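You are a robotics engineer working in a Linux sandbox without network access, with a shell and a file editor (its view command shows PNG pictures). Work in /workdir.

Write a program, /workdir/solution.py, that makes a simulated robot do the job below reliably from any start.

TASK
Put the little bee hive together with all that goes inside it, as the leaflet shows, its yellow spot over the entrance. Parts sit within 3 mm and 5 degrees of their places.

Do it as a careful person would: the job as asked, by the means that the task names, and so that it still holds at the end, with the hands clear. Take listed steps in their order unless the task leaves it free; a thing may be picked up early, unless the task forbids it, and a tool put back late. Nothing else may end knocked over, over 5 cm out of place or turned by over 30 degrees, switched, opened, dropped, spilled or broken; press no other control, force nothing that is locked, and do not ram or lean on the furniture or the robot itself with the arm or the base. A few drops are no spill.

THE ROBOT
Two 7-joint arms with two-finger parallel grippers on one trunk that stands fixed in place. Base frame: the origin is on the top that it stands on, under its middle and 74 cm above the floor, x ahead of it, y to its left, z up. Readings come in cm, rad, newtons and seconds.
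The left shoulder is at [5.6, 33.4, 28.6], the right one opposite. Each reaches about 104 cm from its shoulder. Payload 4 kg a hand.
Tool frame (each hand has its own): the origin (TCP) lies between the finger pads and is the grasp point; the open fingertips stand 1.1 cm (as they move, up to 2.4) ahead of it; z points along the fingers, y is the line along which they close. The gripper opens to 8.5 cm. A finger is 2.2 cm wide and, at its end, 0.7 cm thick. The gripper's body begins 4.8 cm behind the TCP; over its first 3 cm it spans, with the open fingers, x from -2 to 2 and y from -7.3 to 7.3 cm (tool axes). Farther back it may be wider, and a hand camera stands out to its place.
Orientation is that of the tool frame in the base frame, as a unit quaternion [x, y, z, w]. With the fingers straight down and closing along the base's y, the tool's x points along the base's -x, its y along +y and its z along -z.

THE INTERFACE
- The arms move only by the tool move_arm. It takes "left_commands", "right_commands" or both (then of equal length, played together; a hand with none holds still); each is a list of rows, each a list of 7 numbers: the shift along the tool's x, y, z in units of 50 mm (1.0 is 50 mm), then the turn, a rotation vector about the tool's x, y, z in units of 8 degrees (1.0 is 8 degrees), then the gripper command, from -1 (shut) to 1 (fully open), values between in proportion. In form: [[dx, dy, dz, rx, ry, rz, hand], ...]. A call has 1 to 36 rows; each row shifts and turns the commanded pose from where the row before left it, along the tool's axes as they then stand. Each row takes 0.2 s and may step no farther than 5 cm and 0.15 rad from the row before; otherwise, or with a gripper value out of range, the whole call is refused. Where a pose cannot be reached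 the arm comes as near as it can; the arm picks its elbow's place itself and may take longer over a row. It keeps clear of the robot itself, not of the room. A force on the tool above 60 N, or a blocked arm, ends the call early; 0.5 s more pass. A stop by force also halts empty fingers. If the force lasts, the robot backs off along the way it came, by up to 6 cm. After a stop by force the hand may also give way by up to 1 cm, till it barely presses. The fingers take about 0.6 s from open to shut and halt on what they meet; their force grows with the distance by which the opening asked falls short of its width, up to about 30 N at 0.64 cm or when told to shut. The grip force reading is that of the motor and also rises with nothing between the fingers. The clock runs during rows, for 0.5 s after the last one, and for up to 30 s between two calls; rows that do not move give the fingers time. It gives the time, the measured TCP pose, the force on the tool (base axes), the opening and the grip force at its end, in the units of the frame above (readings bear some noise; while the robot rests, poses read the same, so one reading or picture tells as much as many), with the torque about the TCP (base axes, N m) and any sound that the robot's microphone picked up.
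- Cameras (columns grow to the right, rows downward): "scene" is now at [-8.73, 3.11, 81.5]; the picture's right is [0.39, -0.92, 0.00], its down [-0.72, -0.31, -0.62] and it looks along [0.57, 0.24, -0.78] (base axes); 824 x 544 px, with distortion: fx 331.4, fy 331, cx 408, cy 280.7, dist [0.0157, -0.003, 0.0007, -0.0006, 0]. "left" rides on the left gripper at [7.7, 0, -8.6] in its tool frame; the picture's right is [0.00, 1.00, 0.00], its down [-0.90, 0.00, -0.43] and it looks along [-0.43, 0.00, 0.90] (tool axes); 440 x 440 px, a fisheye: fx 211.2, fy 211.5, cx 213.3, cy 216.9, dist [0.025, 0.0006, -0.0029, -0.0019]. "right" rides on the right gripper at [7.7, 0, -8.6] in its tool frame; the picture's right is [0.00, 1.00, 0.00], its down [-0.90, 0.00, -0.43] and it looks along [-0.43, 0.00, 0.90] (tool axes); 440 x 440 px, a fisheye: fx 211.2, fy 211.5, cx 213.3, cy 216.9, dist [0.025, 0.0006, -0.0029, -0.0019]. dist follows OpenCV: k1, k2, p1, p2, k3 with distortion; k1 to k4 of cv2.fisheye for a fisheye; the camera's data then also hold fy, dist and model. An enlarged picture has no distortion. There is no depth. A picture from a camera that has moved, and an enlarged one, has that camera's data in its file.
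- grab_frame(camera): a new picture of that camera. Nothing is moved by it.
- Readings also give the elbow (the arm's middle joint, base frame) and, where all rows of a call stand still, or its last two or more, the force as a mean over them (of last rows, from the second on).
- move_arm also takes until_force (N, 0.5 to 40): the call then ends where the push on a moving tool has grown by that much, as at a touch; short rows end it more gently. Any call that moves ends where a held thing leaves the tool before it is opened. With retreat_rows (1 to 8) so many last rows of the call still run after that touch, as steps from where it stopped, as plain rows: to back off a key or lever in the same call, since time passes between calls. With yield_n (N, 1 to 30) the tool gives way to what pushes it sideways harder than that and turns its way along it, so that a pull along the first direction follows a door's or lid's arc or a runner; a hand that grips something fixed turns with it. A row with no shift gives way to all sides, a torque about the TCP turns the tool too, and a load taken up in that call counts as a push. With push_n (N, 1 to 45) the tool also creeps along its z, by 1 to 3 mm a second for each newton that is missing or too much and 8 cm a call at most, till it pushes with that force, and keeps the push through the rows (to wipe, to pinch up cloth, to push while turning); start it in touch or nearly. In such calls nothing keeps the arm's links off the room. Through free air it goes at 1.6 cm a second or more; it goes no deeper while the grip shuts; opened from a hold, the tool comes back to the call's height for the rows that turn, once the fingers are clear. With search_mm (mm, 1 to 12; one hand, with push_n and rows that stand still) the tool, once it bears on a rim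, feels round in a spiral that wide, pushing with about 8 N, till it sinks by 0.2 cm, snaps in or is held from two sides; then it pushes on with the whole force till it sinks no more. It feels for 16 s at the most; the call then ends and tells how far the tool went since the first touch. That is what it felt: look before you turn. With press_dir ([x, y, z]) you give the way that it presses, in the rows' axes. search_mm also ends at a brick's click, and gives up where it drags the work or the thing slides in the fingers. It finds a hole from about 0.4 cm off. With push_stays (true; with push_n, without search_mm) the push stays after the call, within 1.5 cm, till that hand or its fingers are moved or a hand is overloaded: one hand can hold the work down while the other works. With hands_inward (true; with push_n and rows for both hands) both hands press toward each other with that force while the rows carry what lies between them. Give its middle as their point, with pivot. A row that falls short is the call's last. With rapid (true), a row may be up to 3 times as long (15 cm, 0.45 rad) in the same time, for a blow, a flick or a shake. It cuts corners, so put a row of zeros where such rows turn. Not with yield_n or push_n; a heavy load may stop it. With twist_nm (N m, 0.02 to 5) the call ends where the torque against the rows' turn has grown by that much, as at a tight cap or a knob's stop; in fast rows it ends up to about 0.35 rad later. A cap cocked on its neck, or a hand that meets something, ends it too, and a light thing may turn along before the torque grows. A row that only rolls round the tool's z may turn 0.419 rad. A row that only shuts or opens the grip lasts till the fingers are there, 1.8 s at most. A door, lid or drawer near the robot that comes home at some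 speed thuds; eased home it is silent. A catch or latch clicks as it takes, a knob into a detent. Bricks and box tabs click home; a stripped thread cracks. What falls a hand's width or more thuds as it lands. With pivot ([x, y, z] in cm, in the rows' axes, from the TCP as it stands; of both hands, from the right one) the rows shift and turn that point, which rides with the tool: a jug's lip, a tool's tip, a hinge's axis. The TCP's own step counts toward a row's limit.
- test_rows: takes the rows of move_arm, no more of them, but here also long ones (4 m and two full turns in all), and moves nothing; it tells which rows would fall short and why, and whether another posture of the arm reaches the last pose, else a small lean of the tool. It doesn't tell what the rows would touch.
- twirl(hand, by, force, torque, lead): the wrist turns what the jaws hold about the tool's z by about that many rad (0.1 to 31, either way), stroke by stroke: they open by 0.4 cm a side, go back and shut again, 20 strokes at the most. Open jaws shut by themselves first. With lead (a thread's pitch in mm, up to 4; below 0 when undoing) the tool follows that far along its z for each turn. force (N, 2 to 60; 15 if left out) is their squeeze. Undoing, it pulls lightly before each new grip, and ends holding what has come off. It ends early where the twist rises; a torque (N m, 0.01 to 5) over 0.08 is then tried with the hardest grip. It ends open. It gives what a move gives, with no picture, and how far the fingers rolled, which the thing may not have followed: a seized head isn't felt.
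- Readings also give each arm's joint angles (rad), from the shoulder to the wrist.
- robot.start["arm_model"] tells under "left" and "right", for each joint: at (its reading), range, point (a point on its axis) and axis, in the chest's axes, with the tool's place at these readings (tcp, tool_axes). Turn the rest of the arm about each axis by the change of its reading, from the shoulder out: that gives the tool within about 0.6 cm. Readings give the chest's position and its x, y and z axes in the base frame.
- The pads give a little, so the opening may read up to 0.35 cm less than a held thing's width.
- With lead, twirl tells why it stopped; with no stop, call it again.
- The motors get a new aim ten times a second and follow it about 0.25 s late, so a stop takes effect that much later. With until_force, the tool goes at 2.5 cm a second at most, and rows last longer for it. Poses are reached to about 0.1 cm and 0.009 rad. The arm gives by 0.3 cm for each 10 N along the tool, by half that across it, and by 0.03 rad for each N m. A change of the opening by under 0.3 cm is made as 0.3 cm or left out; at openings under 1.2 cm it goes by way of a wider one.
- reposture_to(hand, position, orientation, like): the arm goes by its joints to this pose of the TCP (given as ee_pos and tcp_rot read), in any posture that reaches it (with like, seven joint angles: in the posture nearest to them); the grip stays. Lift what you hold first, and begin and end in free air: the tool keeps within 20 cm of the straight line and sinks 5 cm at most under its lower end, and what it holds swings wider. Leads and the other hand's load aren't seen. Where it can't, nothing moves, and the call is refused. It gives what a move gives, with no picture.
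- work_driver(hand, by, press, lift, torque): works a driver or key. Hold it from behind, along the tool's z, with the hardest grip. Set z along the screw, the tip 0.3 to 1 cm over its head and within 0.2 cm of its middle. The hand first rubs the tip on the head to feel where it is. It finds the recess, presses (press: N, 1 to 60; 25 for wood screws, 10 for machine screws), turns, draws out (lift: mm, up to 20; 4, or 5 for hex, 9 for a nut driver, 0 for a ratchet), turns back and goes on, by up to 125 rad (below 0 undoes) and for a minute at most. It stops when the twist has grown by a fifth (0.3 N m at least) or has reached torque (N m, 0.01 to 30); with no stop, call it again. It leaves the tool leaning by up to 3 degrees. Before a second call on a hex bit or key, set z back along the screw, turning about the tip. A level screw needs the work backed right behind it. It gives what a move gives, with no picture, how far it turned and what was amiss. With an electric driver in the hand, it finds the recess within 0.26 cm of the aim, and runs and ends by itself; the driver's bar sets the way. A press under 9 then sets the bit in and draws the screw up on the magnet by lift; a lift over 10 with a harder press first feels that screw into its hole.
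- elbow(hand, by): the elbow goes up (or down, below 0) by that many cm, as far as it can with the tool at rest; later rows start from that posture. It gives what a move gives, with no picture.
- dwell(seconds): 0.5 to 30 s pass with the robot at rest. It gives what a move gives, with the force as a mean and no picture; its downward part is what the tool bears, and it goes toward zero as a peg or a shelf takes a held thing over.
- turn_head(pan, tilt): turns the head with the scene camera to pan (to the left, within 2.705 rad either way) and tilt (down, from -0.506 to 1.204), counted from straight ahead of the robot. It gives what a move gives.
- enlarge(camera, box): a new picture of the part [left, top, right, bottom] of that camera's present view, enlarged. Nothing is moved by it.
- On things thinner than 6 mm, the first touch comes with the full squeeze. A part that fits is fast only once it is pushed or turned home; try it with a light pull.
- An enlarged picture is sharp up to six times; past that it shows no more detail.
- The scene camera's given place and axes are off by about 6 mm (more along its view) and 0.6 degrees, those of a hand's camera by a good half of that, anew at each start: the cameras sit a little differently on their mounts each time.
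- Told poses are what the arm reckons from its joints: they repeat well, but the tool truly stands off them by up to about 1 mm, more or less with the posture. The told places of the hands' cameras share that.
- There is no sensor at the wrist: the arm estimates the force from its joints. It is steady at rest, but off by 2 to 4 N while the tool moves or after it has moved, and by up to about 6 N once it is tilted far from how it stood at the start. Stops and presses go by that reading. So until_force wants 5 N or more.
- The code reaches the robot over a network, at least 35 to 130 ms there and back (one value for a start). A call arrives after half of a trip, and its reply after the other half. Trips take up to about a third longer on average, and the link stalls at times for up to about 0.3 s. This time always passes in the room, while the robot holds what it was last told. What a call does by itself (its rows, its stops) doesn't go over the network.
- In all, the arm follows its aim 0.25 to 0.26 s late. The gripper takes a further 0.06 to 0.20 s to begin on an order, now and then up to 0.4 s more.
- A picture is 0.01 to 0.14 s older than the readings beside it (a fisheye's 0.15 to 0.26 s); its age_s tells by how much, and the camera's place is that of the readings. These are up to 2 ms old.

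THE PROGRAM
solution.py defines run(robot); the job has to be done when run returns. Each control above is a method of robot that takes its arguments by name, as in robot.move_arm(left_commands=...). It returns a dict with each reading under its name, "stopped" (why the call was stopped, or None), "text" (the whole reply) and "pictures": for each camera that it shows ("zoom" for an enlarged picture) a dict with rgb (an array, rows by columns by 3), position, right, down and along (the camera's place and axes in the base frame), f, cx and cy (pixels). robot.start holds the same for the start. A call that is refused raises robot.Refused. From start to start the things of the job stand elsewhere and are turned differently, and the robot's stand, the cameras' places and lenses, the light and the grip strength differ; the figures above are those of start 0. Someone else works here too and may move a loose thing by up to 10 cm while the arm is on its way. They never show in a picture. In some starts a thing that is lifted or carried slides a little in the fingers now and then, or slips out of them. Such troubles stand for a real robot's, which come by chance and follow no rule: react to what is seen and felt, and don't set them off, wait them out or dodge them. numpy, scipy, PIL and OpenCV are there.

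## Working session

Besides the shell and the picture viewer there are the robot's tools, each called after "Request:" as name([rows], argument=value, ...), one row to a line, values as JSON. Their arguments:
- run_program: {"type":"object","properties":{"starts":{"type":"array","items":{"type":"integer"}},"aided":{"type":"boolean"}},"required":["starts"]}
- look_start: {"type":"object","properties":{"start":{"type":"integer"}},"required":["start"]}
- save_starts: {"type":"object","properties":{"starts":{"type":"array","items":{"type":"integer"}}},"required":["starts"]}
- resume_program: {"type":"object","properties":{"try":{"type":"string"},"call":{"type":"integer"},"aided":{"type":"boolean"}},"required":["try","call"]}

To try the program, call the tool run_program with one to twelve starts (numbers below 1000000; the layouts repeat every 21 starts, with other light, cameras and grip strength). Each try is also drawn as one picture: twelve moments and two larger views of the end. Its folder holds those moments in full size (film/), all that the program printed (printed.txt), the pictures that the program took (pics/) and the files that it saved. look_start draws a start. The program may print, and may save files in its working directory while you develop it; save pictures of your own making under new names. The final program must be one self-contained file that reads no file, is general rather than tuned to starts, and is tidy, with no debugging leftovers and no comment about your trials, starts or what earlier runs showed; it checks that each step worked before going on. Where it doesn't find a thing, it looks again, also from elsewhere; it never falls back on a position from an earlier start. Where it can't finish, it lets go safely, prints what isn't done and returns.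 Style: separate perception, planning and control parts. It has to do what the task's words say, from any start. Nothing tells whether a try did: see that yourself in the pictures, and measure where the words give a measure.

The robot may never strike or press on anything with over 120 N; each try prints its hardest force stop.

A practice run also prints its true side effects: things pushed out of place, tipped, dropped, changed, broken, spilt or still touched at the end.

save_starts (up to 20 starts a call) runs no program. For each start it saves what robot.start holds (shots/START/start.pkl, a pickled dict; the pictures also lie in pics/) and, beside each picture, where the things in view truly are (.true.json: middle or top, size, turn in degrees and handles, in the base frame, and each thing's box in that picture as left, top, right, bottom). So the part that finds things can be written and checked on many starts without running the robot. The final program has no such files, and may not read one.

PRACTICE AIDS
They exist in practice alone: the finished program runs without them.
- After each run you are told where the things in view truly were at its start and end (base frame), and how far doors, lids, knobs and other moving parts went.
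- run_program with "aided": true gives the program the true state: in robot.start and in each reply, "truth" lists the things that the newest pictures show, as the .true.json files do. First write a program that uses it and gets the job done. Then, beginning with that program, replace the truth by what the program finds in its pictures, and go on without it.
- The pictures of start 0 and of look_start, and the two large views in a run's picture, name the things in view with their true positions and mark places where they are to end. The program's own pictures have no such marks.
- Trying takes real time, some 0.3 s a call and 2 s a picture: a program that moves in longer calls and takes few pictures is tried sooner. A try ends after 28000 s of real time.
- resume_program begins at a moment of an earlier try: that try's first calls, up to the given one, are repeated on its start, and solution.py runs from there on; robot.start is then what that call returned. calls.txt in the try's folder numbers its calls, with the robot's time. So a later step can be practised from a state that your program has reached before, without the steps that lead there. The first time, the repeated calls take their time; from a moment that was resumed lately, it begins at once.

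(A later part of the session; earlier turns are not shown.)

```bash
cd /workdir; cat src/c_robot.py src/d_view.py src/g_control.py
```

```text
# ======================================================================== the robot's build

HANDS = {"left": 1, "right": -1}
UPPER_ARM, FOREARM, WRIST_TO_TCP, ARM_RADIUS = 42.1, 31.4, 31.0, 5.5
FULL_OPENING = 8.5
LENS = np.array([7.7, 0, -8.6])
FACING = pose(turn=np.diag([1.0, -1.0, -1.0]))  # fingers down, the hand's camera on the far side
CAMERA_POD = Shape([box((3, 10.3), span(2.6), (-13.5, -8.0), "robot")])


def other_hand(hand):
    return "right" if hand == "left" else "left"


def shoulder(hand):
    return np.array([6.0, 33.2 * HANDS[hand], 28.6])


def fingertip(opening):
    """How far the fingertips stand ahead of the TCP."""
    return np.sqrt(5.67 ** 2 - (opening / 2 - 0.55) ** 2) - 3.2


@lru_cache(maxsize=None)
def gripper(opening):
    half, tip = opening / 2, fingertip(opening)
    links = np.array([(half + 0.1, tip - 3.5), (half + 2.5, tip - 3.5), (max(half + 3.2, 6.8), -6.0),
                      (6.8, -9.5), (0, -9.5), (max(half - 2.2, 0), -4.6)])
    solids = [box(span(2.6), span(4.3), (-9, -4.8), "robot"),
              prism(2, (-WRIST_TO_TCP, -8.3), circle(4.6, corners=12), "robot")]
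    for side in SIDES:
        solids += [box(span(1.1), span(0.35, side * (half + 0.35)), (tip - 3.75, tip), "robot"),
                   box(span(0.75), span(0.71, side * (half + 0.71)), (tip - 3.75, tip - 0.65), "robot"),
                   prism(0, span(2), links * (side, 1), "robot")]
    return Shape(solids)


def hand_solids(tool, opening, with_pod=True):
    return [(gripper(round(float(opening), 1)), tool)] + [(CAMERA_POD, tool)] * with_pod


def wrist_of(tool):
    return transform(tool, -WRIST_TO_TCP * Z)


def lean_and_roll(tool):
    """Splits an orientation into a lean of the fingers from straight down and a roll from FACING."""
    axis = np.cross(-Z, tool[:3, 2])
    lean = unit(axis) * np.arctan2(length(axis), -tool[2, 2])
    upright = pose(turn=-lean) @ tool
    return np.append(lean, np.arctan2(upright[1, 0], upright[0, 0]))


def tool_pose(position, angles):
    """The inverse of lean_and_roll."""
    return pose(position, angles[:3]) @ pose(turn=Z * angles[3]) @ FACING


def between(start, end, share):
    """A pose on the way from one to another; the wrist never rolls through its stop."""
    mix = lambda one, other: one + (other - one) * share
    return tool_pose(mix(start[:3, 3], end[:3, 3]), mix(lean_and_roll(start), lean_and_roll(end)))


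def within_reach(hand, tool):
    wrist = wrist_of(tool)
    line = wrist - shoulder(hand)
    distance, way = length(line), unit(line)
    if not 28 < distance < UPPER_ARM + FOREARM - 1.5:
        return False
    along = (UPPER_ARM ** 2 - FOREARM ** 2 + distance ** 2) / (2 * distance)
    elbow = way * along + unit(Z - way * way[2]) * np.sqrt(UPPER_ARM ** 2 - along ** 2)
    bend = np.arccos(np.clip(unit(line - elbow) @ tool[:3, 2], -1, 1))
    return bend < 1.97 and abs(lean_and_roll(tool)[3] - np.arctan2(line[1], line[0])) < 2.6


# ======================================================================== perception

class Lens:
    """Maps points in a camera's frame to pixels and back."""

    def __init__(self, picture):
        self.focal = np.array([picture["f"], picture.get("fy", picture["f"])])
        self.centre = np.array([picture["cx"], picture["cy"]])
        self.size = np.array(picture["rgb"].shape[1::-1])
        self.fisheye = picture.get("model") == "fisheye"
        self.dist = picture.get("dist")

    def pixels(self, points):
        x, y, z, k = points[..., 0], points[..., 1], points[..., 2], self.dist
        if self.fisheye:
            radius = np.hypot(x, y) + 1e-9
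            angle = np.minimum(np.arctan2(radius, z), 1.5)
            scale = angle * np.polyval([*k[::-1], 1], angle * angle) / radius
            x, y = x * scale, y * scale
        else:
            x, y = x / np.maximum(z, 1e-3), y / np.maximum(z, 1e-3)
            if k is not None:
                r2 = np.minimum(x * x + y * y, 4)
                scale = np.polyval([k[4], k[1], k[0], 1], r2)
                x, y = (x * scale + 2 * k[2] * x * y + k[3] * (r2 + 2 * x * x),
                        y * scale + k[2] * (r2 + 2 * y * y) + 2 * k[3] * x * y)
        return np.stack([x, y], -1) * self.focal + self.centre

    def rays(self, pixels):
        flat = (pixels - self.centre) / self.focal
        for _ in range(5):
            radius = np.minimum(length(flat)[..., None], 1.5) + 1e-9
            rays = np.concatenate([unit(flat) * np.sin(radius), np.cos(radius)] if self.fisheye
                                  else [flat, np.ones_like(radius)], -1)
            flat = flat + (pixels - self.pixels(rays)) / self.focal
        return unit(rays)

    def shows(self, pixels):
        inside = ((pixels > 4) & (pixels < self.size - 5)).all(-1)
        return inside & (length(pixels - self.centre) < 1.03 * self.focal[0]) if self.fisheye else inside

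    def window(self, points):
        """The box to enlarge so that it shows these points, or None if the plain picture does as well."""
        flat = points[:, :2] / np.maximum(points[:, 2:], 1e-3)
        low, high = flat.min(0), flat.max(0)
        half = self.size / 2 * max(((high - low) / self.size).max(), 1 / (6 * self.focal[0]))
        if self.size[0] / (2 * half[0]) < 1.15 * self.focal[0]:
            return None
        grid = np.stack(np.meshgrid(steps(1, 0.5), steps(1, 0.5)), -1) * half + (low + high) / 2
        pixels = self.pixels(np.dstack([grid, np.ones(grid.shape[:2])]))
        first = np.maximum([pixels[:, 0, 0].max(), pixels[0, :, 1].max()], 0)
        last = np.minimum([pixels[:, -1, 0].min(), pixels[-1, :, 1].min()], self.size)
        return [int(value) for value in (*first, *last)] if (last - first > 20).all() else None


def camera_pose(picture):
    axes = Rotation.from_matrix(np.c_[picture["right"], picture["down"], picture["along"]])
    return pose(picture["position"], axes.as_matrix())


# ======================================================================== control

FAST, CARRYING, GENTLE, CREEPING = 4.8, 3.0, 1.0, 0.25  # cm a row


class Rig:
    """Moves the arms and the fingers and takes the pictures."""

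    def __init__(self, robot):
        self.robot, self.reading = robot, robot.start
        self.opening = dict.fromkeys(HANDS, FULL_OPENING)
        self.aim = {hand: self.tool(hand) for hand in HANDS}  # the orientation last commanded
        pictures = robot.start["pictures"]
        self.lenses = {camera: Lens(pictures[camera]) for camera in (*HANDS, "scene")}
        self.mounts = {hand: inverse(self.tool(hand)) @ camera_pose(pictures[hand]) for hand in HANDS}
        self.head = camera_pose(pictures["scene"])

    def tool(self, hand):
        return pose(self.reading[f"{hand}_ee_pos"], Rotation.from_quat(self.reading[f"{hand}_tcp_rot"]).as_matrix())

    def width(self, hand):
        return self.reading[f"{hand}_grip_width"]

    def force(self, hand):
        return np.array(self.reading[f"{hand}_ft_force"])

    def still_row(self, hand):
        return [0.0] * 6 + [2 * self.opening[hand] / FULL_OPENING - 1]

    def rows(self, hand, waypoints, speed):
        """Eased rows from the present pose through the waypoints, and the orientation that each commands."""
        here, aim = self.tool(hand), self.aim[hand]
        lag = pose(turn=here[:3, :3].T @ aim[:3, :3])
        rows, last = [], here
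        for goal in waypoints:
            sweep = length(lean_and_roll(goal) - lean_and_roll(here))
            effort = max(length(goal[:3, 3] - here[:3, 3]) / speed, sweep / min(0.13, speed / 25))
            count = int(np.ceil(1.5 * effort)) if effort > 1 else 1
            for share in np.arange(1, count + 1) / count:
                point = between(here, goal, share * share * (3 - 2 * share))
                shift = aim[:3, :3].T @ (point[:3, 3] - last[:3, 3])
                turn = turn_of(inverse(aim) @ point @ lag)
                last, aim = point, point @ lag
                rows.append(([*map(float, shift / 5), *map(float, np.degrees(turn) / 8), self.still_row(hand)[6]], aim))
            here = goal
        return rows

    def move(self, paths, speed=FAST, guard=None, rest=0):
        """Takes hands through their waypoints. Returns why the move was stopped, or None."""
        plans = {hand: self.rows(hand, waypoints, speed) for hand, waypoints in paths.items()}
        count = max(map(len, plans.values())) + rest
        for hand, plan in plans.items():
            plan += [(self.still_row(hand), plan[-1][1])] * (count - len(plan))
        for first in range(0, count, 36):
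            batch = {hand: plan[first:first + 36] for hand, plan in plans.items()}
            self.reading = self.robot.move_arm(
                **{f"{hand}_commands": [row for row, _ in plan] for hand, plan in batch.items()},
                **({"until_force": guard} if guard else {}))
            stopped = self.reading["stopped"]
            for hand, plan in batch.items():
                aims = [aim for _, aim in plan]
                if stopped:
                    self.aim[hand] = min([self.aim[hand], *aims], key=lambda aim: self.offset(hand, aim))
                else:
                    self.aim[hand] = aims[-1]
            if stopped:
                return stopped
        return None

    def offset(self, hand, goal):
        """How far the tool is from a pose; a turn counts as the way of a point 10 cm out."""
        here = self.tool(hand)
        return length(goal[:3, 3] - here[:3, 3]) + 10 * angle_between(here, goal)

    def settle(self, hand, goal, point=None, tolerance=0.035):
        """Works off the arm's friction until a point that rides with the tool is where the goal puts it."""
        local = np.zeros(3) if point is None else transform(inverse(goal), point)
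        for _ in range(4):
            here = self.tool(hand)
            miss = transform(goal, local) - transform(here, local)
            level = angle_between(here, goal) < 0.005
            if level and length(miss * (1, 1, 0.5)) < tolerance:
                break
            stopped = self.move({hand: [shifted(here, miss) if level else goal]}, GENTLE, rest=2)
            if stopped:
                return stopped
        return None

    def jaws(self, hand, opening):
        self.opening[hand] = float(np.clip(opening, 0, FULL_OPENING))
        self.reading = self.robot.move_arm(**{f"{hand}_commands": [self.still_row(hand)]})

    def raise_elbow(self, hand, goal):
        """Goes to a pose in the posture with the elbow up and the wrist unwound."""
        line = goal[:3, 3] - shoulder(hand)
        self.reading = self.robot.reposture_to(
            hand=hand, position=goal[:3, 3].tolist(),
            orientation=Rotation.from_matrix(goal[:3, :3]).as_quat().tolist(),
            like=[float(-HANDS[hand] * np.arctan2(line[1], line[0])), 0.2, 0.0, 1.55, 0.0, 1.1, 0.0])
        self.aim[hand] = self.tool(hand) if self.offset(hand, goal) > 0.6 else goal

    def face(self, point):
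        """Turns the head to a point."""
        line = point - self.head[:3, 3]
        self.reading = self.robot.turn_head(pan=float(np.arctan2(point[1], point[0])),
                                            tilt=float(np.arctan2(-line[2], length(line[:2]))))
        self.head = camera_pose(self.picture("scene"))

    def picture(self, camera, points=None):
        """A picture, enlarged to the points if any are given."""
        place = self.head if camera == "scene" else self.tool(camera) @ self.mounts[camera]
        window = None if points is None else self.lenses[camera].window(transform(inverse(place), points))
        if window is None:
            return self.robot.grab_frame(camera=camera)["pictures"][camera]
        return self.robot.enlarge(camera=camera, box=window)["pictures"]["zoom"]
```

```bash
cd /workdir; cat src/e_percept.py
```

```text
# For each material: the ranges of hue (degrees), saturation and brightness.
COLOURS = {
    "blue": ((175, 230), (0.14, 1), (0.1, 1)),
    "green": ((95, 170), (0.33, 1), (0.08, 1)),
    "red": ((-12, 16), (0.52, 1), (0.2, 1)),
    "orange": ((10, 40), (0.72, 1), (0.1, 1)),
    "yellow": ((38, 64), (0.5, 1), (0.3, 1)),
    "wood": ((12, 44), (0.27, 0.75), (0.15, 1)),
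    "wax": ((22, 50), (0.55, 1), (0.08, 1)),
    "cream": ((-180, 180), (0, 0.33), (0.55, 1)),
    "white": ((-180, 180), (0, 0.3), (0.6, 1)),
    "tin": ((-180, 180), (0, 0.3), (0.35, 1)),
    "slate": ((-180, 180), (0, 0.25), (0.12, 0.55)),
    "hole": ((-180, 180), (0, 1), (0, 0.25)),
}
COLOURS["grid"] = COLOURS["green"]
WAYS = 8  # edge directions that are told apart


@dataclass(eq=False)
class Thing:
    kind: str
    pose: np.ndarray

    @property
    def shape(self):
        return SHAPES[self.kind]

    @property
    def middle(self):
        return transform(self.pose, self.shape.middle)

    @property
    def corners(self):
        return transform(self.pose, self.shape.corners)


def solids_of(things):
    return [(thing.shape, thing.pose) for thing in things]


def interpolate(image, pixels):
    grid = pixels.reshape(len(pixels), -1, 2).astype(np.float32)
    values = cv2.remap(image, grid, None, cv2.INTER_LINEAR, borderMode=cv2.BORDER_REPLICATE)
    return values.reshape(pixels.shape[:-1] + image.shape[2:])


@dataclass(eq=False)
class Mount:
    """How a camera truly sits against its told place, and how far its bearer may turn off its own."""
    play: float
    error: np.ndarray = field(default_factory=lambda: np.eye(4))


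class View:
    """A picture, the place that it was taken from and the robot's own parts that may be in it."""

    def __init__(self, picture, mount, solids, limbs):
        self.rgb, self.lens, self.told = picture["rgb"], Lens(picture), camera_pose(picture)
        self.mount, self.solids, self.limbs = mount, solids, limbs
        self.wobble = np.eye(4)  # how far the arm or head stood off its told pose
        self.maps = {}

    @property
    def place(self):
        return self.told @ self.mount.error @ self.wobble

    def project(self, points):
        return self.lens.pixels(transform(inverse(self.place), points))

    def scale(self, point):
        """Pixels to a cm at a point."""
        return self.lens.focal[0] / length(point - self.place[:3, 3])

    def depth(self, rays, solids):
        """How far rays from the camera go before they meet the solids or the robot."""
        eye, depth = self.place[:3, 3], np.full(len(rays), np.inf)
        for swell, some in ((0.0, solids), (0.15, self.solids)):
            for shape, frame in some:
                depth = np.minimum(depth, shape.cast(transform(inverse(frame), eye), rays @ frame[:3, :3], swell))
        balls = self.limbs - eye
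        along = rays @ balls.T
        met = (along > 0) & ((balls ** 2).sum(1) - along ** 2 < ARM_RADIUS ** 2)
        return np.minimum(depth, np.where(met, along, np.inf).min(1, initial=np.inf))

    def sees(self, points, solids):
        rays = points - self.place[:3, 3]
        shown = self.lens.shows(self.project(points))
        shown[shown] = self.depth(unit(rays[shown]), solids) > length(rays[shown]) - 0.1
        return shown

    def edges_of(self, thing, others):
        """The places and directions of the thing's edge points that are in sight."""
        shown = thing.shape.edges_in_sight(transform(inverse(thing.pose), self.place[:3, 3]))
        places, ways = transform(thing.pose, thing.shape.edges[0][shown]), thing.shape.edges[1][shown]
        shown = self.sees(places, solids_of(other for other in others if other is not thing))
        return places[shown], ways[shown] @ thing.pose[:3, :3].T

    @cached_property
    def smooth(self):
        return cv2.GaussianBlur(np.log(self.rgb.astype(np.float32) + 25), (0, 0), 0.7)

    def colour_map(self, material):
        """How well each pixel's colour goes with a material, from 0 to 1."""
        if material not in self.maps:
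            hsv = cv2.cvtColor(cv2.blur(self.rgb, (3, 3)).astype(np.float32) / 255, cv2.COLOR_RGB2HSV)
            (first, last), *ranges = COLOURS[material]
            off_hue = np.abs((hsv[..., 0] - (first + last) / 2 + 180) % 360 - 180) - (last - first) / 2
            fit = np.clip(1 - off_hue / 8, 0, 1)
            for channel, (low, high) in zip((1, 2), ranges):
                fit *= np.clip(1 - np.maximum(low - hsv[..., channel], hsv[..., channel] - high) / 0.1, 0, 1)
            self.maps[material] = fit
        return self.maps[material]

    def edge_maps(self, slack):
        """For each direction, how strong an edge lies within some pixels of each pixel."""
        slack = int(np.clip(round(slack), 1, 16))
        if slack not in self.maps:
            across, down = (cv2.Sobel(self.smooth, cv2.CV_32F, *order) / 8 for order in ((1, 0), (0, 1)))
            disc = cv2.getStructuringElement(cv2.MORPH_ELLIPSE, (slack | 1, slack | 1))
            maps = []
            for angle in np.arange(WAYS) * np.pi / WAYS:
                step = length(down * np.cos(angle) - across * np.sin(angle))
                drift = length(across * np.cos(angle) + down * np.sin(angle))
                strength = np.maximum(step - 1.5 * drift, 0).astype(np.float32)
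                strength = strength ** 2 / (strength ** 2 + 0.05 ** 2)
                maps.append(cv2.GaussianBlur(cv2.dilate(strength, disc), (0, 0), slack / 2.5))
            self.maps[slack] = np.array(maps)
        return self.maps[slack]

    def depth_map(self, solids):
        """The depth of the solids and the robot at every fourth pixel."""
        width, height = self.lens.size
        pixels = np.stack(np.meshgrid(np.arange(1.5, width + 1, 4), np.arange(1.5, height + 1, 4)), -1)
        rays = self.lens.rays(pixels.reshape(-1, 2)) @ self.place[:3, :3].T
        return self.depth(rays, solids).reshape(pixels.shape[:2])

    def steps_across(self, places, ways, reach):
        """For each edge point: its normal in the picture, and where and how strong the steps of colour along it are."""
        pixels = self.project(places)
        along = unit(self.project(places + 0.02 * ways) - pixels)
        normals = along[:, ::-1] * (-1, 1)
        offsets = steps(int(reach) + 1, 0.5)
        line = pixels[:, None] + normals[:, None] * offsets[:, None]
        colours = sum(interpolate(self.smooth, line + along[:, None] * k) for k in (-2, 0, 2)) / 3
        slope = length(colours[:, 2:] - colours[:, :-2])
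        before, here, after = slope[:, :-2], slope[:, 1:-1], slope[:, 2:]
        peak = (here > before) & (here >= after) & (here > 0.02)
        where = offsets[2:-2] + 0.25 * (before - after) / np.minimum(before - 2 * here + after, -1e-6)
        strength = np.where(peak, here / (here + 0.08), 0) ** 2
        best = np.argsort(-strength, axis=1)[:, :6]
        return normals, np.take_along_axis(where * peak, best, 1), np.take_along_axis(strength, best, 1)


# ------------------------------------------------------------------------ fitting edges

@dataclass
class Freedom:
    """Things that move as one, and how far along and about the axes of a frame they may be off."""
    things: list
    frame: np.ndarray
    spread: tuple


def standing(things, shift=0.5, rise=0.05):
    return Freedom(things, pose(things[0].middle), (shift, shift, rise, 0.003, 0.003, shift / 8))


def unbound(thing):
    return Freedom([thing], pose(thing.middle), (0.4, 0.4, 0.4, 0.05, 0.05, 0.05))


def gripped(thing, tool):
    return Freedom([thing], tool, (0.3, 0.12, 0.3, 0.015, 0.05, 0.015))


def fit(views, freedoms, scenery, blurs=(0.2, 0.1, 0.05), calibrate=False):
    """Moves the free things, and the views a little, until the things' edges lie on those in the pictures."""
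    for view in views:
        view.wobble = np.eye(4)
    mounts = list(dict.fromkeys(view.mount for view in views)) if calibrate else []
    spreads = ([freedom.spread for freedom in freedoms] + [(0.05,) * 3 + (view.mount.play,) * 3 for view in views]
               + [(0.8,) * 3 + (0.012,) * 3] * len(mounts))
    slots = {id(unknown): 6 * k + np.arange(6) for k, unknown in enumerate([*freedoms, *views, *mounts])}
    firmness = 1 / np.concatenate(spreads) ** 2
    moved = np.zeros(len(firmness))
    for blur in blurs:
        readings = []
        for view, freedom in product(views, freedoms):
            cameras = [view, view.mount] if calibrate else [view]
            for thing in freedom.things:
                places, ways = view.edges_of(thing, scenery)
                if len(places) < 6:
                    continue
                scale, pixels = view.scale(places.mean(0)), view.project(places)
                normals, where, strength = view.steps_across(places, ways, max(3, 3 * blur * scale))
                pull = np.stack([((view.project(places + 1e-3 * axis) - pixels) * normals).sum(1) * 1e3
                                 for axis in (X, Y, Z)], 1)
                rates = np.hstack([twist_rates(freedom.frame, places, pull)]
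                                  + [-twist_rates(view.place, places, pull)] * len(cameras))
                readings.append((np.concatenate([slots[id(unknown)] for unknown in (freedom, *cameras)]),
                                 rates, where, strength, max(0.8, blur * scale)))
        change = solve_edges(readings, firmness, moved)
        moved += change
        motion = lambda unknown: pose(*change[slots[id(unknown)]].reshape(2, 3))
        for freedom in freedoms:
            for thing in freedom.things:
                thing.pose = freedom.frame @ motion(freedom) @ inverse(freedom.frame) @ thing.pose
        for view in views:
            view.wobble = view.wobble @ motion(view)
        for mount in mounts:
            mount.error = mount.error @ motion(mount)


def solve_edges(readings, firmness, moved):
    """Least squares in which each edge point is drawn to the steps of colour near it."""
    change = np.zeros(len(moved))
    for _ in range(8):
        normal, right = np.diag(firmness), -firmness * (moved + change)
        for slots, rates, where, strength, width in readings:
            miss = where - (rates @ change[slots])[:, None]
            share = strength * np.exp(-0.5 * (miss / width) ** 2)
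            share /= (share.sum(1, keepdims=True) + 0.1) * 5 * width ** 2
            normal[np.ix_(slots, slots)] += rates.T @ (rates * share.sum(1, keepdims=True))
            right[slots] += rates.T @ (share * miss).sum(1)
        change += np.linalg.solve(normal, right)
    return change


def twist_rates(frame, places, pull):
    """How fast edge points move in the picture with a shift and a turn in the frame's axes."""
    pull = pull @ frame[:3, :3]
    return np.c_[pull, np.cross(transform(inverse(frame), places), pull)]


def evidence(views, thing, scenery):
    """How well the views bear out that the thing is where it is thought to be, from 0 to 1."""
    met, colours = [], []
    for view in views:
        places, ways = view.edges_of(thing, scenery)
        if len(places) < 6:
            continue
        _, where, strength = view.steps_across(places, ways, 5)
        width = max(1.0, 0.06 * view.scale(thing.middle))
        met.append((np.minimum(strength / 0.15, 1) * np.exp(-0.5 * (where / width) ** 2)).max(1))
        shown = thing.shape.faces_in_sight(transform(inverse(thing.pose), view.place[:3, 3]))
        places, materials = transform(thing.pose, thing.shape.faces[0][shown]), thing.shape.faces[2][shown]
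        shown = view.sees(places, solids_of(other for other in scenery if other is not thing))
        for material in set(materials[shown]):
            colours.append(interpolate(view.colour_map(material), view.project(places[shown & (materials == material)])))
    if sum(map(len, met)) < 15 or not colours:
        return 0.0
    return float(np.concatenate(met).mean() * np.sqrt(np.concatenate(colours).mean()))


# ------------------------------------------------------------------------ searching

SIGHT_LINES = np.array([way for way in product(range(-2, 3), repeat=3) if max(map(abs, way)) == 2], float)


@lru_cache(maxsize=None)
def sketch(kind):
    """A few edge and face points of a kind, and which of them show from each of SIGHT_LINES."""
    shape = SHAPES[kind]
    edges = np.random.default_rng(0).permutation(len(shape.edges[0]))[:220]
    faces = np.arange(110)
    eyes = shape.middle + 60 * unit(SIGHT_LINES + (0.03, 0.02, 0.01))
    return (edges, np.array([shape.edges_in_sight(eye, edges) for eye in eyes]),
            faces, np.array([shape.faces_in_sight(eye, faces) for eye in eyes]))


class Search:
    """Scores many poses of one kind of thing at once, by colour and by edges."""

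    def __init__(self, views, kind, scenery):
        self.views, self.kind, self.shape = views, kind, SHAPES[kind]
        self.depths = [view.depth_map(solids_of(thing for thing in scenery if thing.kind != "board"))
                       for view in views]

    def scores(self, poses, slack):
        """With no slack given, by colour alone."""
        edges, edges_shown, faces, faces_shown = sketch(self.kind)
        sums, counts = np.zeros((2, len(poses))), np.zeros((2, len(poses)))
        for view, depth in zip(self.views, self.depths):
            local = (inverse(view.place) @ poses).astype(np.float32)
            turns, shifts = local[:, :3, :3], local[:, :3, 3]
            eyes = -np.einsum("kij,ki->kj", turns, shifts) - self.shape.middle
            lines = (eyes @ unit(SIGHT_LINES).T).argmax(1)

            def sample(places, shown):
                which, index = np.nonzero(shown[lines])
                points = (turns @ places.T.astype(np.float32))[which, :, index] + shifts[which]
                pixels = view.lens.pixels(points)
                cells = np.clip(pixels + 0.5, 0, view.lens.size - 1).astype(int)
                gap = depth[cells[:, 1] // 4, cells[:, 0] // 4] - length(points)
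                free = view.lens.shows(pixels) & (gap > -0.3)
                return which[free], index[free], points[free], pixels[free], cells[free], gap[free] > 0.3

            def add(row, which, values):
                sums[row] += np.bincount(which, values, len(poses))
                counts[row] += np.bincount(which, minlength=len(poses))

            which, index, _, _, cells, own = sample(self.shape.faces[0][faces], faces_shown)
            materials, material = np.unique(self.shape.faces[2][faces], return_inverse=True)
            maps = np.array([view.colour_map(name) for name in materials])
            add(0, which, own * maps[material[index], cells[:, 1], cells[:, 0]])
            if slack:
                which, index, points, pixels, cells, own = sample(self.shape.edges[0][edges], edges_shown)
                ways = (turns @ self.shape.edges[1][edges].T.astype(np.float32))[which, :, index]
                along = view.lens.pixels(points + 0.2 * ways) - pixels
                way = np.round(np.arctan2(along[:, 1], along[:, 0]) * WAYS / np.pi).astype(int) % WAYS
                maps = view.edge_maps(slack * view.scale(poses[0, :3, 3]))
                add(1, which, own * maps[way, cells[:, 1], cells[:, 0]])
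        colour, edge = sums / (counts + 8)
        return np.sqrt(colour) * edge if slack else colour

    def best(self, poses, slack, count, apart=0.0):
        """The best poses, each some way off the better ones."""
        scores = np.concatenate([self.scores(poses[k:k + 3000], slack) for k in range(0, len(poses), 3000)])
        poses = poses[np.argsort(-scores)[:count * 60 if apart else count]]
        marks = poses[:, :3] @ np.c_[self.shape.middle + self.shape.radius * np.c_[X, Y].T, (1, 1)].T
        kept, left = [], np.ones(len(poses), bool)
        while apart and left.any() and len(kept) < count:
            kept.append(left.argmax())
            left &= np.linalg.norm(marks - marks[kept[-1]], axis=1).max(1) > apart
        return poses[kept] if apart else poses

    def around(self, poses, shifts, turns):
        """Each pose with every shift and every turn about the thing's middle."""
        middles = poses[:, :3, :3] @ self.shape.middle + poses[:, :3, 3]
        result = np.tile(np.eye(4), (len(poses), len(turns), len(shifts), 1, 1))
        matrices = Rotation.from_rotvec(turns).as_matrix() @ poses[:, None, :3, :3]
        result[..., :3, :3] = matrices[:, :, None]
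        result[..., :3, 3] = (middles[:, None] - matrices @ self.shape.middle)[:, :, None] + shifts
        return result.reshape(-1, 4, 4)

    def narrow(self, poses, reach, axes=(X, Y, Z), count=1):
        """The best poses within reach of the given ones, shifted along two axes and turned about a third."""
        while reach > 0.25:
            step = reach / 3
            shifts = np.array([a * axes[0] + b * axes[1] for a, b in product(steps(reach, step), repeat=2)])
            turns = np.outer(steps(reach, step) / max(self.shape.radius, 3), axes[2])
            poses = self.best(self.around(poses, shifts, turns), step, count, apart=reach)
            reach = step
        return poses

    def resting(self, area, lies, height_at):
        """Likely poses of the thing within an area, in one of the ways that it may lie."""
        step = np.clip(self.shape.radius / 4, 0.7, 2.5)
        spots = np.array(list(product(*(np.arange(low, high, step) for low, high in np.transpose(area)))))
        headings = int(np.clip(1.3 * self.shape.radius / step, 3, 15)) * 4
        shifts = np.c_[spots, height_at(spots)]
        poses = self.around(np.array(lies), shifts, np.outer(np.arange(headings) * 2 * np.pi / headings, Z))
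        poses = self.best(self.best(poses, None, 4000), step, 14, apart=1.5 * step)
        return self.narrow(poses, step, count=6)


def overlaps(thing, scenery):
    return gap(solids_of([thing]), solids_of(other for other in scenery if other is not thing), 0) < -0.25


def choose(views, thing, poses, freedom_of, scenery, along=()):
    """Fits the thing from each pose, leaves it at the best and returns the evidence for that."""
    others = [other for freedom in along for other in freedom.things]
    before, results = [other.pose for other in others], []
    for start in poses:
        thing.pose = start
        fit(views, [freedom_of(thing), *along], scenery)
        score = evidence(views, thing, scenery) * (0.4 if overlaps(thing, scenery) else 1)
        results.append((score, thing.pose, [other.pose for other in others], [view.wobble for view in views]))
        for other, frame in zip(others, before):
            other.pose = frame
    score, thing.pose, frames, wobbles = max(results, key=lambda result: result[0])
    for other, frame in zip(others, frames):
        other.pose = frame
    for view, wobble in zip(views, wobbles):
        view.wobble = wobble
    return score


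def without(things, *left_out):
    return [thing for thing in things if thing not in left_out]


def relocate(views, thing, scenery, reach, freedom_of=lambda thing: standing([thing]), axes=(X, Y, Z), along=()):
    """Looks for the thing near where it is thought to be. Returns the evidence."""
    found = Search(views, thing.kind, without(scenery, thing)).narrow(thing.pose[None], reach, axes, count=2)
    return choose(views, thing, [thing.pose, *found], freedom_of, scenery, along)


def find(views, kind, scenery, area, height_at, lies=(np.eye(4),)):
    """Looks for one more thing of a kind in an area. Returns the best guess and the evidence."""
    thing = Thing(kind, np.eye(4))
    poses = Search(views, kind, scenery).resting(area, lies, height_at)
    return thing, choose(views, thing, poses, lambda thing: standing([thing], rise=0.1 * len(views)),
                         [*scenery, thing])
```

```bash
cd /workdir; cat dev/p1.py dev/p2.py dev/e8.py dev/mont.py; ls runs/011_start5 runs/011_start5/pics | head -80
```

```text
import sys,pickle,time;sys.path.insert(0,'/workdir/dev')
exec(''.join(open('/workdir/src/'+f).read() for f in['a_geometry.py','b_kit.py','c_robot.py','d_view.py','e_percept.py']))
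from mont import mont
np.set_printoptions(precision=2,suppress=True,linewidth=170)
OFF=[('board',0,0,0),('body',-8.5,-27,.9),('floor',-4.75,0,.9),('roof',-8,29,.9),('crown',9,32,.9),('feeder',9,16,.9),('fondant',10,-12.5,.9),('excluder',8.5,-19,.9)]+[('frame',8.5,y,.9) for y in(-24,-29,-34,-39)]+[('block',11.5,-4.5,.9),('plug',11.5,4,1.1),('cork',11.5,9.2,.9)]
def mkview(pic,cam,r):
    tools={h:pose(r[h+'_ee_pos'],Rotation.from_quat(r[h+'_tcp_rot']).as_matrix()) for h in HANDS}
    solids=[s for h in HANDS for s in hand_solids(tools[h],r[h+'_grip_width'],h!=cam)]
    limbs=np.concatenate([np.linspace(r[h+'_elbow'],e,10) for h in HANDS for e in(shoulder(h),wrist_of(tools[h]))])
    v=View(pic,cam,camera_pose(pic),solids,limbs);v.tools=tools;return v
def L(s):
    d=pickle.load(open(f'/workdir/runs/011_start{s}/log.pkl','rb'));V=[]
    for e in d['log']:
        e['pic']['rgb']=cv2.imdecode(e['pic']['rgb'],1);v=mkview(e['pic'],e['cam'],e['reading']);v.tag=e['tag'];V.append(v)
    return V,[Thing(k,pose(d['O']+(x,y,z))) for k,x,y,z in OFF]
def draw(view,things,scale=1,scenery=None):
    im=cv2.resize(view.rgb[...,::-1],None,fx=scale,fy=scale,interpolation=cv2.INTER_CUBIC)
    for t in things:
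        P,_=view.edges_of(t,scenery or things)
        for u in (view.project(P)+.5)*scale-.5: cv2.circle(im,tuple((u*16).round().astype(int)),12,(255,0,255),-1,cv2.LINE_AA,4)
    return im
def rest(search,area,h):
    shape=search.shape;step=np.clip(shape.radius/4,.7,2.5)
    xs,ys=[np.arange(a,b,step) for a,b in area]
    shifts=np.array([(x,y,h) for x in xs for y in ys])
    n=1 if search.kind in('cork','plug') else int(np.clip(2*np.pi*shape.radius/step/1.2,12,60))//4*4
    turns=np.outer(np.arange(n)*2*np.pi/n,Z)
    P=search.around(np.eye(4)[None],shifts,turns)
    P=search.best(P,None,4000)
    P=search.best(P,step,12,apart=step*1.5)
    return search.narrow(P,step,count=5)
if __name__=='__main__':
  for s in map(int,sys.argv[1:]):
    V,T=L(s);views=[V[1]];found=[];print('start',s)
    for t in T:
        t0=time.time();S=Search(views,t.kind,found)
        if t.kind=='board': P=rest(S,((45,80),(-15,40)),0)
        else: c=found[0].middle;P=rest(S,((c[0]-20,c[0]+20),(c[1]-48,c[1]+48)),.9)
        C=[];t1=time.time()
        for p in P:
            c=Thing(t.kind,p);pl=views[0].place;fit(views,[standing([c])],found+[c]);C.append((evidence(views,c,found),c));views[0].place=pl
        C.sort(key=lambda c:-c[0]);found.append(C[0][1])
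        tt=min([x for x in T if x.kind==t.kind],key=lambda x:length(x.middle-C[0][1].middle))
        print(' %-8s %.1f %.1f'%(t.kind,t1-t0,time.time()-t1),' | '.join('%.2f %s %.0f'%(e,(c.middle-tt.middle)[:2].round(1),np.degrees(turn_of(c.pose)[2])) for e,c in C[:4]))
from p1 import *
def L2(s):
    d=pickle.load(open(f'/workdir/runs/011_start{s}/log.pkl','rb'));V=[]
    M={'left':Mount(.002),'right':Mount(.002),'scene':Mount(.0007)}
    for e in d['log']:
        e['pic']['rgb']=cv2.imdecode(e['pic']['rgb'],1);r=e['reading'];cam=e['cam']
        tools={h:pose(r[h+'_ee_pos'],Rotation.from_quat(r[h+'_tcp_rot']).as_matrix()) for h in HANDS}
        solids=[s for h in HANDS for s in hand_solids(tools[h],r[h+'_grip_width'],h!=cam)]
        limbs=np.concatenate([np.linspace(r[h+'_elbow'],e,10) for h in HANDS for e in(shoulder(h),wrist_of(tools[h]))])
        v=View(e['pic'],M[cam],solids,limbs);v.tag=e['tag'];V.append(v)
    return V,[Thing(k,pose(d['O']+(x,y,z))) for k,x,y,z in OFF],M
def err(t,T):
    tt=min([x for x in T if x.kind==t.kind],key=lambda x:length(x.middle-t.middle));return t.middle-tt.middle
if __name__=='__main__':
  for s in map(int,sys.argv[1:]):
    t0=time.time()
    V,T,M=L2(s);head=[V[1]];hands=V[4:10];found=[];ev=[]
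    for k in('body','crown','feeder','floor','roof'):
        t,e=find(head,k,found,((42,-35),(80,62)),lambda p:np.full(len(p),.9));found.append(t);ev.append(e)
    old=[t.middle for t in found]
    ev2=[relocate(hands,t,found,4) for t in found]
    shift=np.median([t.middle-o for t,o in zip(found,old)],0)
    M['scene'].error=inverse(head[0].told)@shifted(head[0].told,shift)
    views=head+hands
    fit(views,[standing([t],rise=.02) for t in found],found,(.4,.25,.12,.06),True);t1=time.time()
    board,eb=find(views,'board',found,((45,-15),(80,40)),lambda p:np.zeros(len(p)));found.append(board);ev3=[eb]
    area=(board.corners.min(0)[:2],board.corners.max(0)[:2])
    for k in('fondant','excluder','frame','frame','frame','frame','block','plug','cork'):
        t,e=find([V[1],V[4],V[5]],k,found,area,lambda p:np.full(len(p),.9));found.append(t);ev3.append(e)
    t2=time.time()
    fit(views,[standing([t],rise=.2 if t.kind=='plug' else .02) for t in found],found,(.12,.06,.04),True)
    E=np.array([err(t,T) for t in found])
    print(s,'t %.0f %.0f %.0f'%(t1-t0,t2-t1,time.time()-t2),np.array(ev),np.array(ev2),np.array(ev3),'\n   mean',E.mean(0),'max',np.abs(E).max(0),found[np.abs(E).max(1).argmax()].kind,'yaw',np.abs([np.degrees(turn_of(t.pose)[2]) for t in found if t.kind in('body','floor','crown')]).max().round(2),'minev %.2f'%min(evidence(views,t,found) for t in found),[M[c].error[:3,3] for c in M])

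import pickle
def lean(pitch=0,side=0,roll=0):
    R=Rotation.from_euler('y',-pitch,degrees=True)*Rotation.from_euler('x',side,degrees=True)*Rotation.from_euler('z',roll,degrees=True)
    return pose(turn=R.as_matrix())@FACING
def at(p,R): return shifted(R,p)
def corners(c,h): return np.array(list(product(*[(a-b,a+b) for a,b in zip(c,h)])))
def run(robot):
    rig=Rig(robot);log=[]
    def pic(cam,pts=None,tag=''):
        p=rig.picture(cam,pts);log.append(dict(tag=tag,cam=cam,pic=dict(p,rgb=cv2.imencode('.png',p['rgb'])[1]),reading={k:v for k,v in rig.reading.items() if k not in('pictures','arm_model')}))
    def tr(name): return [t for t in rig.reading['truth'] if t['name']==name]
    rig.move({h:[shifted(rig.tool(h),Z*(36-rig.tool(h)[2,3])),pose((48,36*s,36),rig.tool(h)[:3,:3])] for h,s in HANDS.items()})
    for h,s in HANDS.items():
        rig.raise_elbow(h,at((52,42*s,34),lean(15)));print(rig.reading[h+'_joint angles'])
    rig.face(np.array([62,10,0.]));pic('scene',None,'head');rig.move({'left':[rig.tool('left')]})
    L=tr('hive roof')[0]['centre'];O=np.array([round(L[0])+8,round(L[1])-29,0.])
    pic('scene',corners((61,12,4),(22,52,4)),'head');pic('scene',corners((61,-12,4),(22,29,4)),'head');pic('scene',corners((61,36,4),(22,29,4)),'head')
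    for roll in(0,80,-80):
        G={h:at(O+(-5 if roll==0 else -1,21*s,22),lean(12,0,roll*s)) for h,s in HANDS.items()}
        print([within_reach(h,G[h]) for h in G]);rig.move({h:[G[h]] for h in G},rest=3)
        print([round(rig.offset(h,G[h]),2) for h in G])
        for h in G: pic(h,None,'st%d'%roll)
    H=O+(-6,0,0)
    G={h:at(H+(-5,28.5*s,34),lean(15,-55*s)) for h,s in HANDS.items()}
    print([within_reach(h,G[h]) for h in G]);rig.move({h:[G[h]] for h in G},rest=3);print([round(rig.offset(h,G[h]),2) for h in G])
    for h in G: pic(h,None,'post');pic(h,corners(H+(0,0,8),(9,11,8)),'postz')
    pic('scene',None,'posthead')
    k=int(abs(sum(robot.start['left_joint angles'])+sum(robot.start['right_joint angles']))*1000+.5)
    last=[3.05,2.95,2.85,2.7,2.5][k%5];depth=[1.5,2.3][k//5%2];print('PARAM',last,depth)
    h='left';F=np.array(tr('fondant block')[0]['centre']);R=lean(20)
    g=at(F+Z*(3.4-depth)-R[:3,2]*fingertip(3.2),R)
    rig.opening[h]=4.8;rig.move({h:[at(O+(0,0,26),R),shifted(g,Z*5)]},rest=2);pic(h,None,'hover');pic(h,corners(F,(6,3,4)),'hoverz')
    F=np.array(tr('fondant block')[0]['centre']);g=at(F+Z*(3.4-depth)-R[:3,2]*fingertip(3.2),R)
    rig.move({h:[g]},GENTLE,guard=10);rig.settle(h,g);print('off',rig.offset(h,g));pic(h,corners(F,(6,3,4)),'pre')
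    def rep(t):
        f=tr('fondant block');r=rig.reading
        print(t,r['time_s'],r[h+'_grip_width'],r[h+'_grasp_force'],r[h+'_ft_force'],np.round(f[0]['centre']-(rig.tool(h)[:3,3]-g[:3,3])-F,1) if f else None,f[0]['tilt'] if f else None,r['stopped'])
    for w in np.arange(last+.62,last-.01,-.31): rig.jaws(h,w);rep('jaw%.2f'%w)
    rig.move({h:[shifted(g,Z*1.5)]},GENTLE);rep('lift');pic(h,corners(F+Z*1.5,(6,3,4)),'held')
    for i in range(4):
        rig.move({h:[shifted(g,Z*4),shifted(g,Z*1.5)]},CARRYING);rig.reading=robot.dwell(seconds=5);rep('hold')
    rig.move({h:[g]},CREEPING);rig.jaws(h,5);rig.move({h:[shifted(g,Z*6)]},rest=2);pic(h,corners(F+Z*2,(3,2,2)),'after');pic('right',corners(F+Z*1,(5,2,3)),'after')
    pickle.dump(dict(log=log,O=O),open('log.pkl','wb'))
import sys,cv2,numpy as np
def mont(files,out='/tmp/m.png',cols=3,H=None):
    ims=[cv2.imread(f) if isinstance(f,str) else f for f in files]
    if H: ims=[cv2.resize(i,(int(i.shape[1]*H/i.shape[0]),H),interpolation=cv2.INTER_CUBIC if H>i.shape[0] else cv2.INTER_AREA) for i in ims]
    h=max(i.shape[0] for i in ims);w=max(i.shape[1] for i in ims)
    rows=(len(ims)+cols-1)//cols
    o=np.zeros((rows*h,cols*w,3),np.uint8)
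    for k,i in enumerate(ims):
        o[k//cols*h:k//cols*h+i.shape[0],k%cols*w:k%cols*w+i.shape[1]]=i
    cv2.imwrite(out,o)
if __name__=='__main__':
    mont(sys.argv[4:],sys.argv[1],int(sys.argv[2]),int(sys.argv[3]))
runs/011_start5:
calls.txt
film
film.png
log.pkl
pics
printed.txt
solution.py

runs/011_start5/pics:
000_left.json
000_left.png
000_right.json
000_right.png
000_scene.json
000_scene.png
007_scene.json
007_scene.png
008_scene.json
008_scene.png
010_zoom.json
010_zoom.png
011_zoom.json
011_zoom.png
012_zoom.json
012_zoom.png
014_left.json
014_left.png
015_right.json
015_right.png
018_left.json
018_left.png
019_right.json
019_right.png
022_left.json
022_left.png
023_right.json
023_right.png
026_left.json
026_left.png
027_zoom.json
027_zoom.png
028_right.json
028_right.png
029_zoom.json
029_zoom.png
030_scene.json
030_scene.png
032_left.json
032_left.png
034_zoom.json
034_zoom.png
036_zoom.json
036_zoom.png
042_zoom.json
042_zoom.png
058_zoom.json
058_zoom.png
059_zoom.json
059_zoom.png
```

View /workdir/start0/pics/000_scene.png

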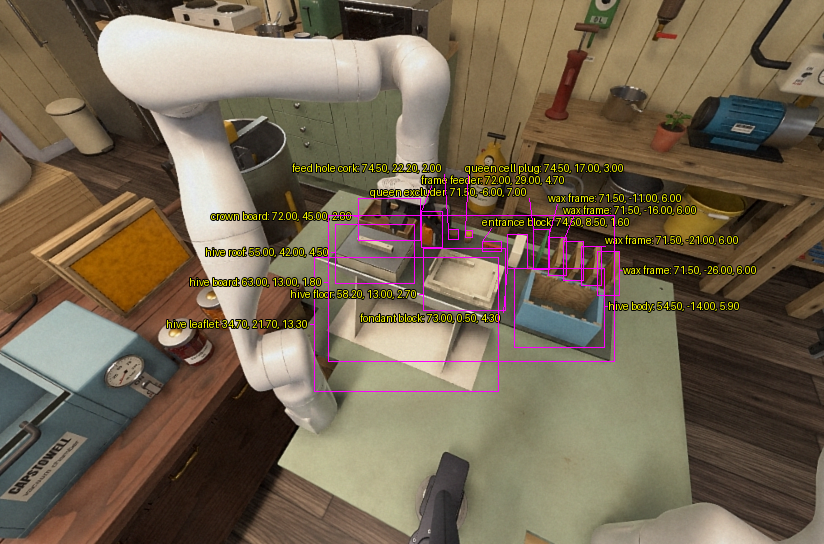

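```bash
cd /workdir; P=runs/011_start7/pics; python3 dev/mont.py /tmp/m.png 3 440 $P/014_left.png $P/018_left.png $P/022_left.png $P/015_right.png $P/019_right.png $P/023_right.png; cp $P/010_zoom.png /tmp/h.png; cat runs/011_start7/calls.txt | head -70
```

```text
1 2.0 s move_arm
2 10.6 s reposture_to
3 20.3 s reposture_to
4 21.5 s turn_head
5 21.6 s grab_frame
6 21.6 s grab_frame
7 22.4 s move_arm
8 22.4 s enlarge
9 22.5 s enlarge
10 22.6 s enlarge
11 26.4 s move_arm
12 26.4 s grab_frame
13 26.5 s grab_frame
14 31.1 s move_arm
15 31.1 s grab_frame
16 31.2 s grab_frame
17 38.9 s move_arm
18 39.0 s grab_frame
19 39.0 s grab_frame
20 44.0 s move_arm
21 44.0 s grab_frame
22 44.1 s enlarge
23 44.2 s grab_frame
24 44.2 s enlarge
25 44.3 s grab_frame
26 49.2 s move_arm
27 49.2 s grab_frame
28 49.3 s enlarge
29 52.0 s move_arm
30 52.1 s enlarge
31 53.0 s move_arm
32 54.3 s move_arm
33 55.9 s move_arm
34 57.0 s move_arm
35 57.1 s enlarge
36 58.0 s move_arm
37 63.6 s dwell
38 64.5 s move_arm
39 70.1 s dwell
40 71.8 s move_arm
41 77.3 s dwell
42 78.3 s move_arm
43 83.8 s dwell
44 86.4 s move_arm
45 87.7 s move_arm
46 89.8 s move_arm
47 89.8 s enlarge
48 89.8 s enlarge
```

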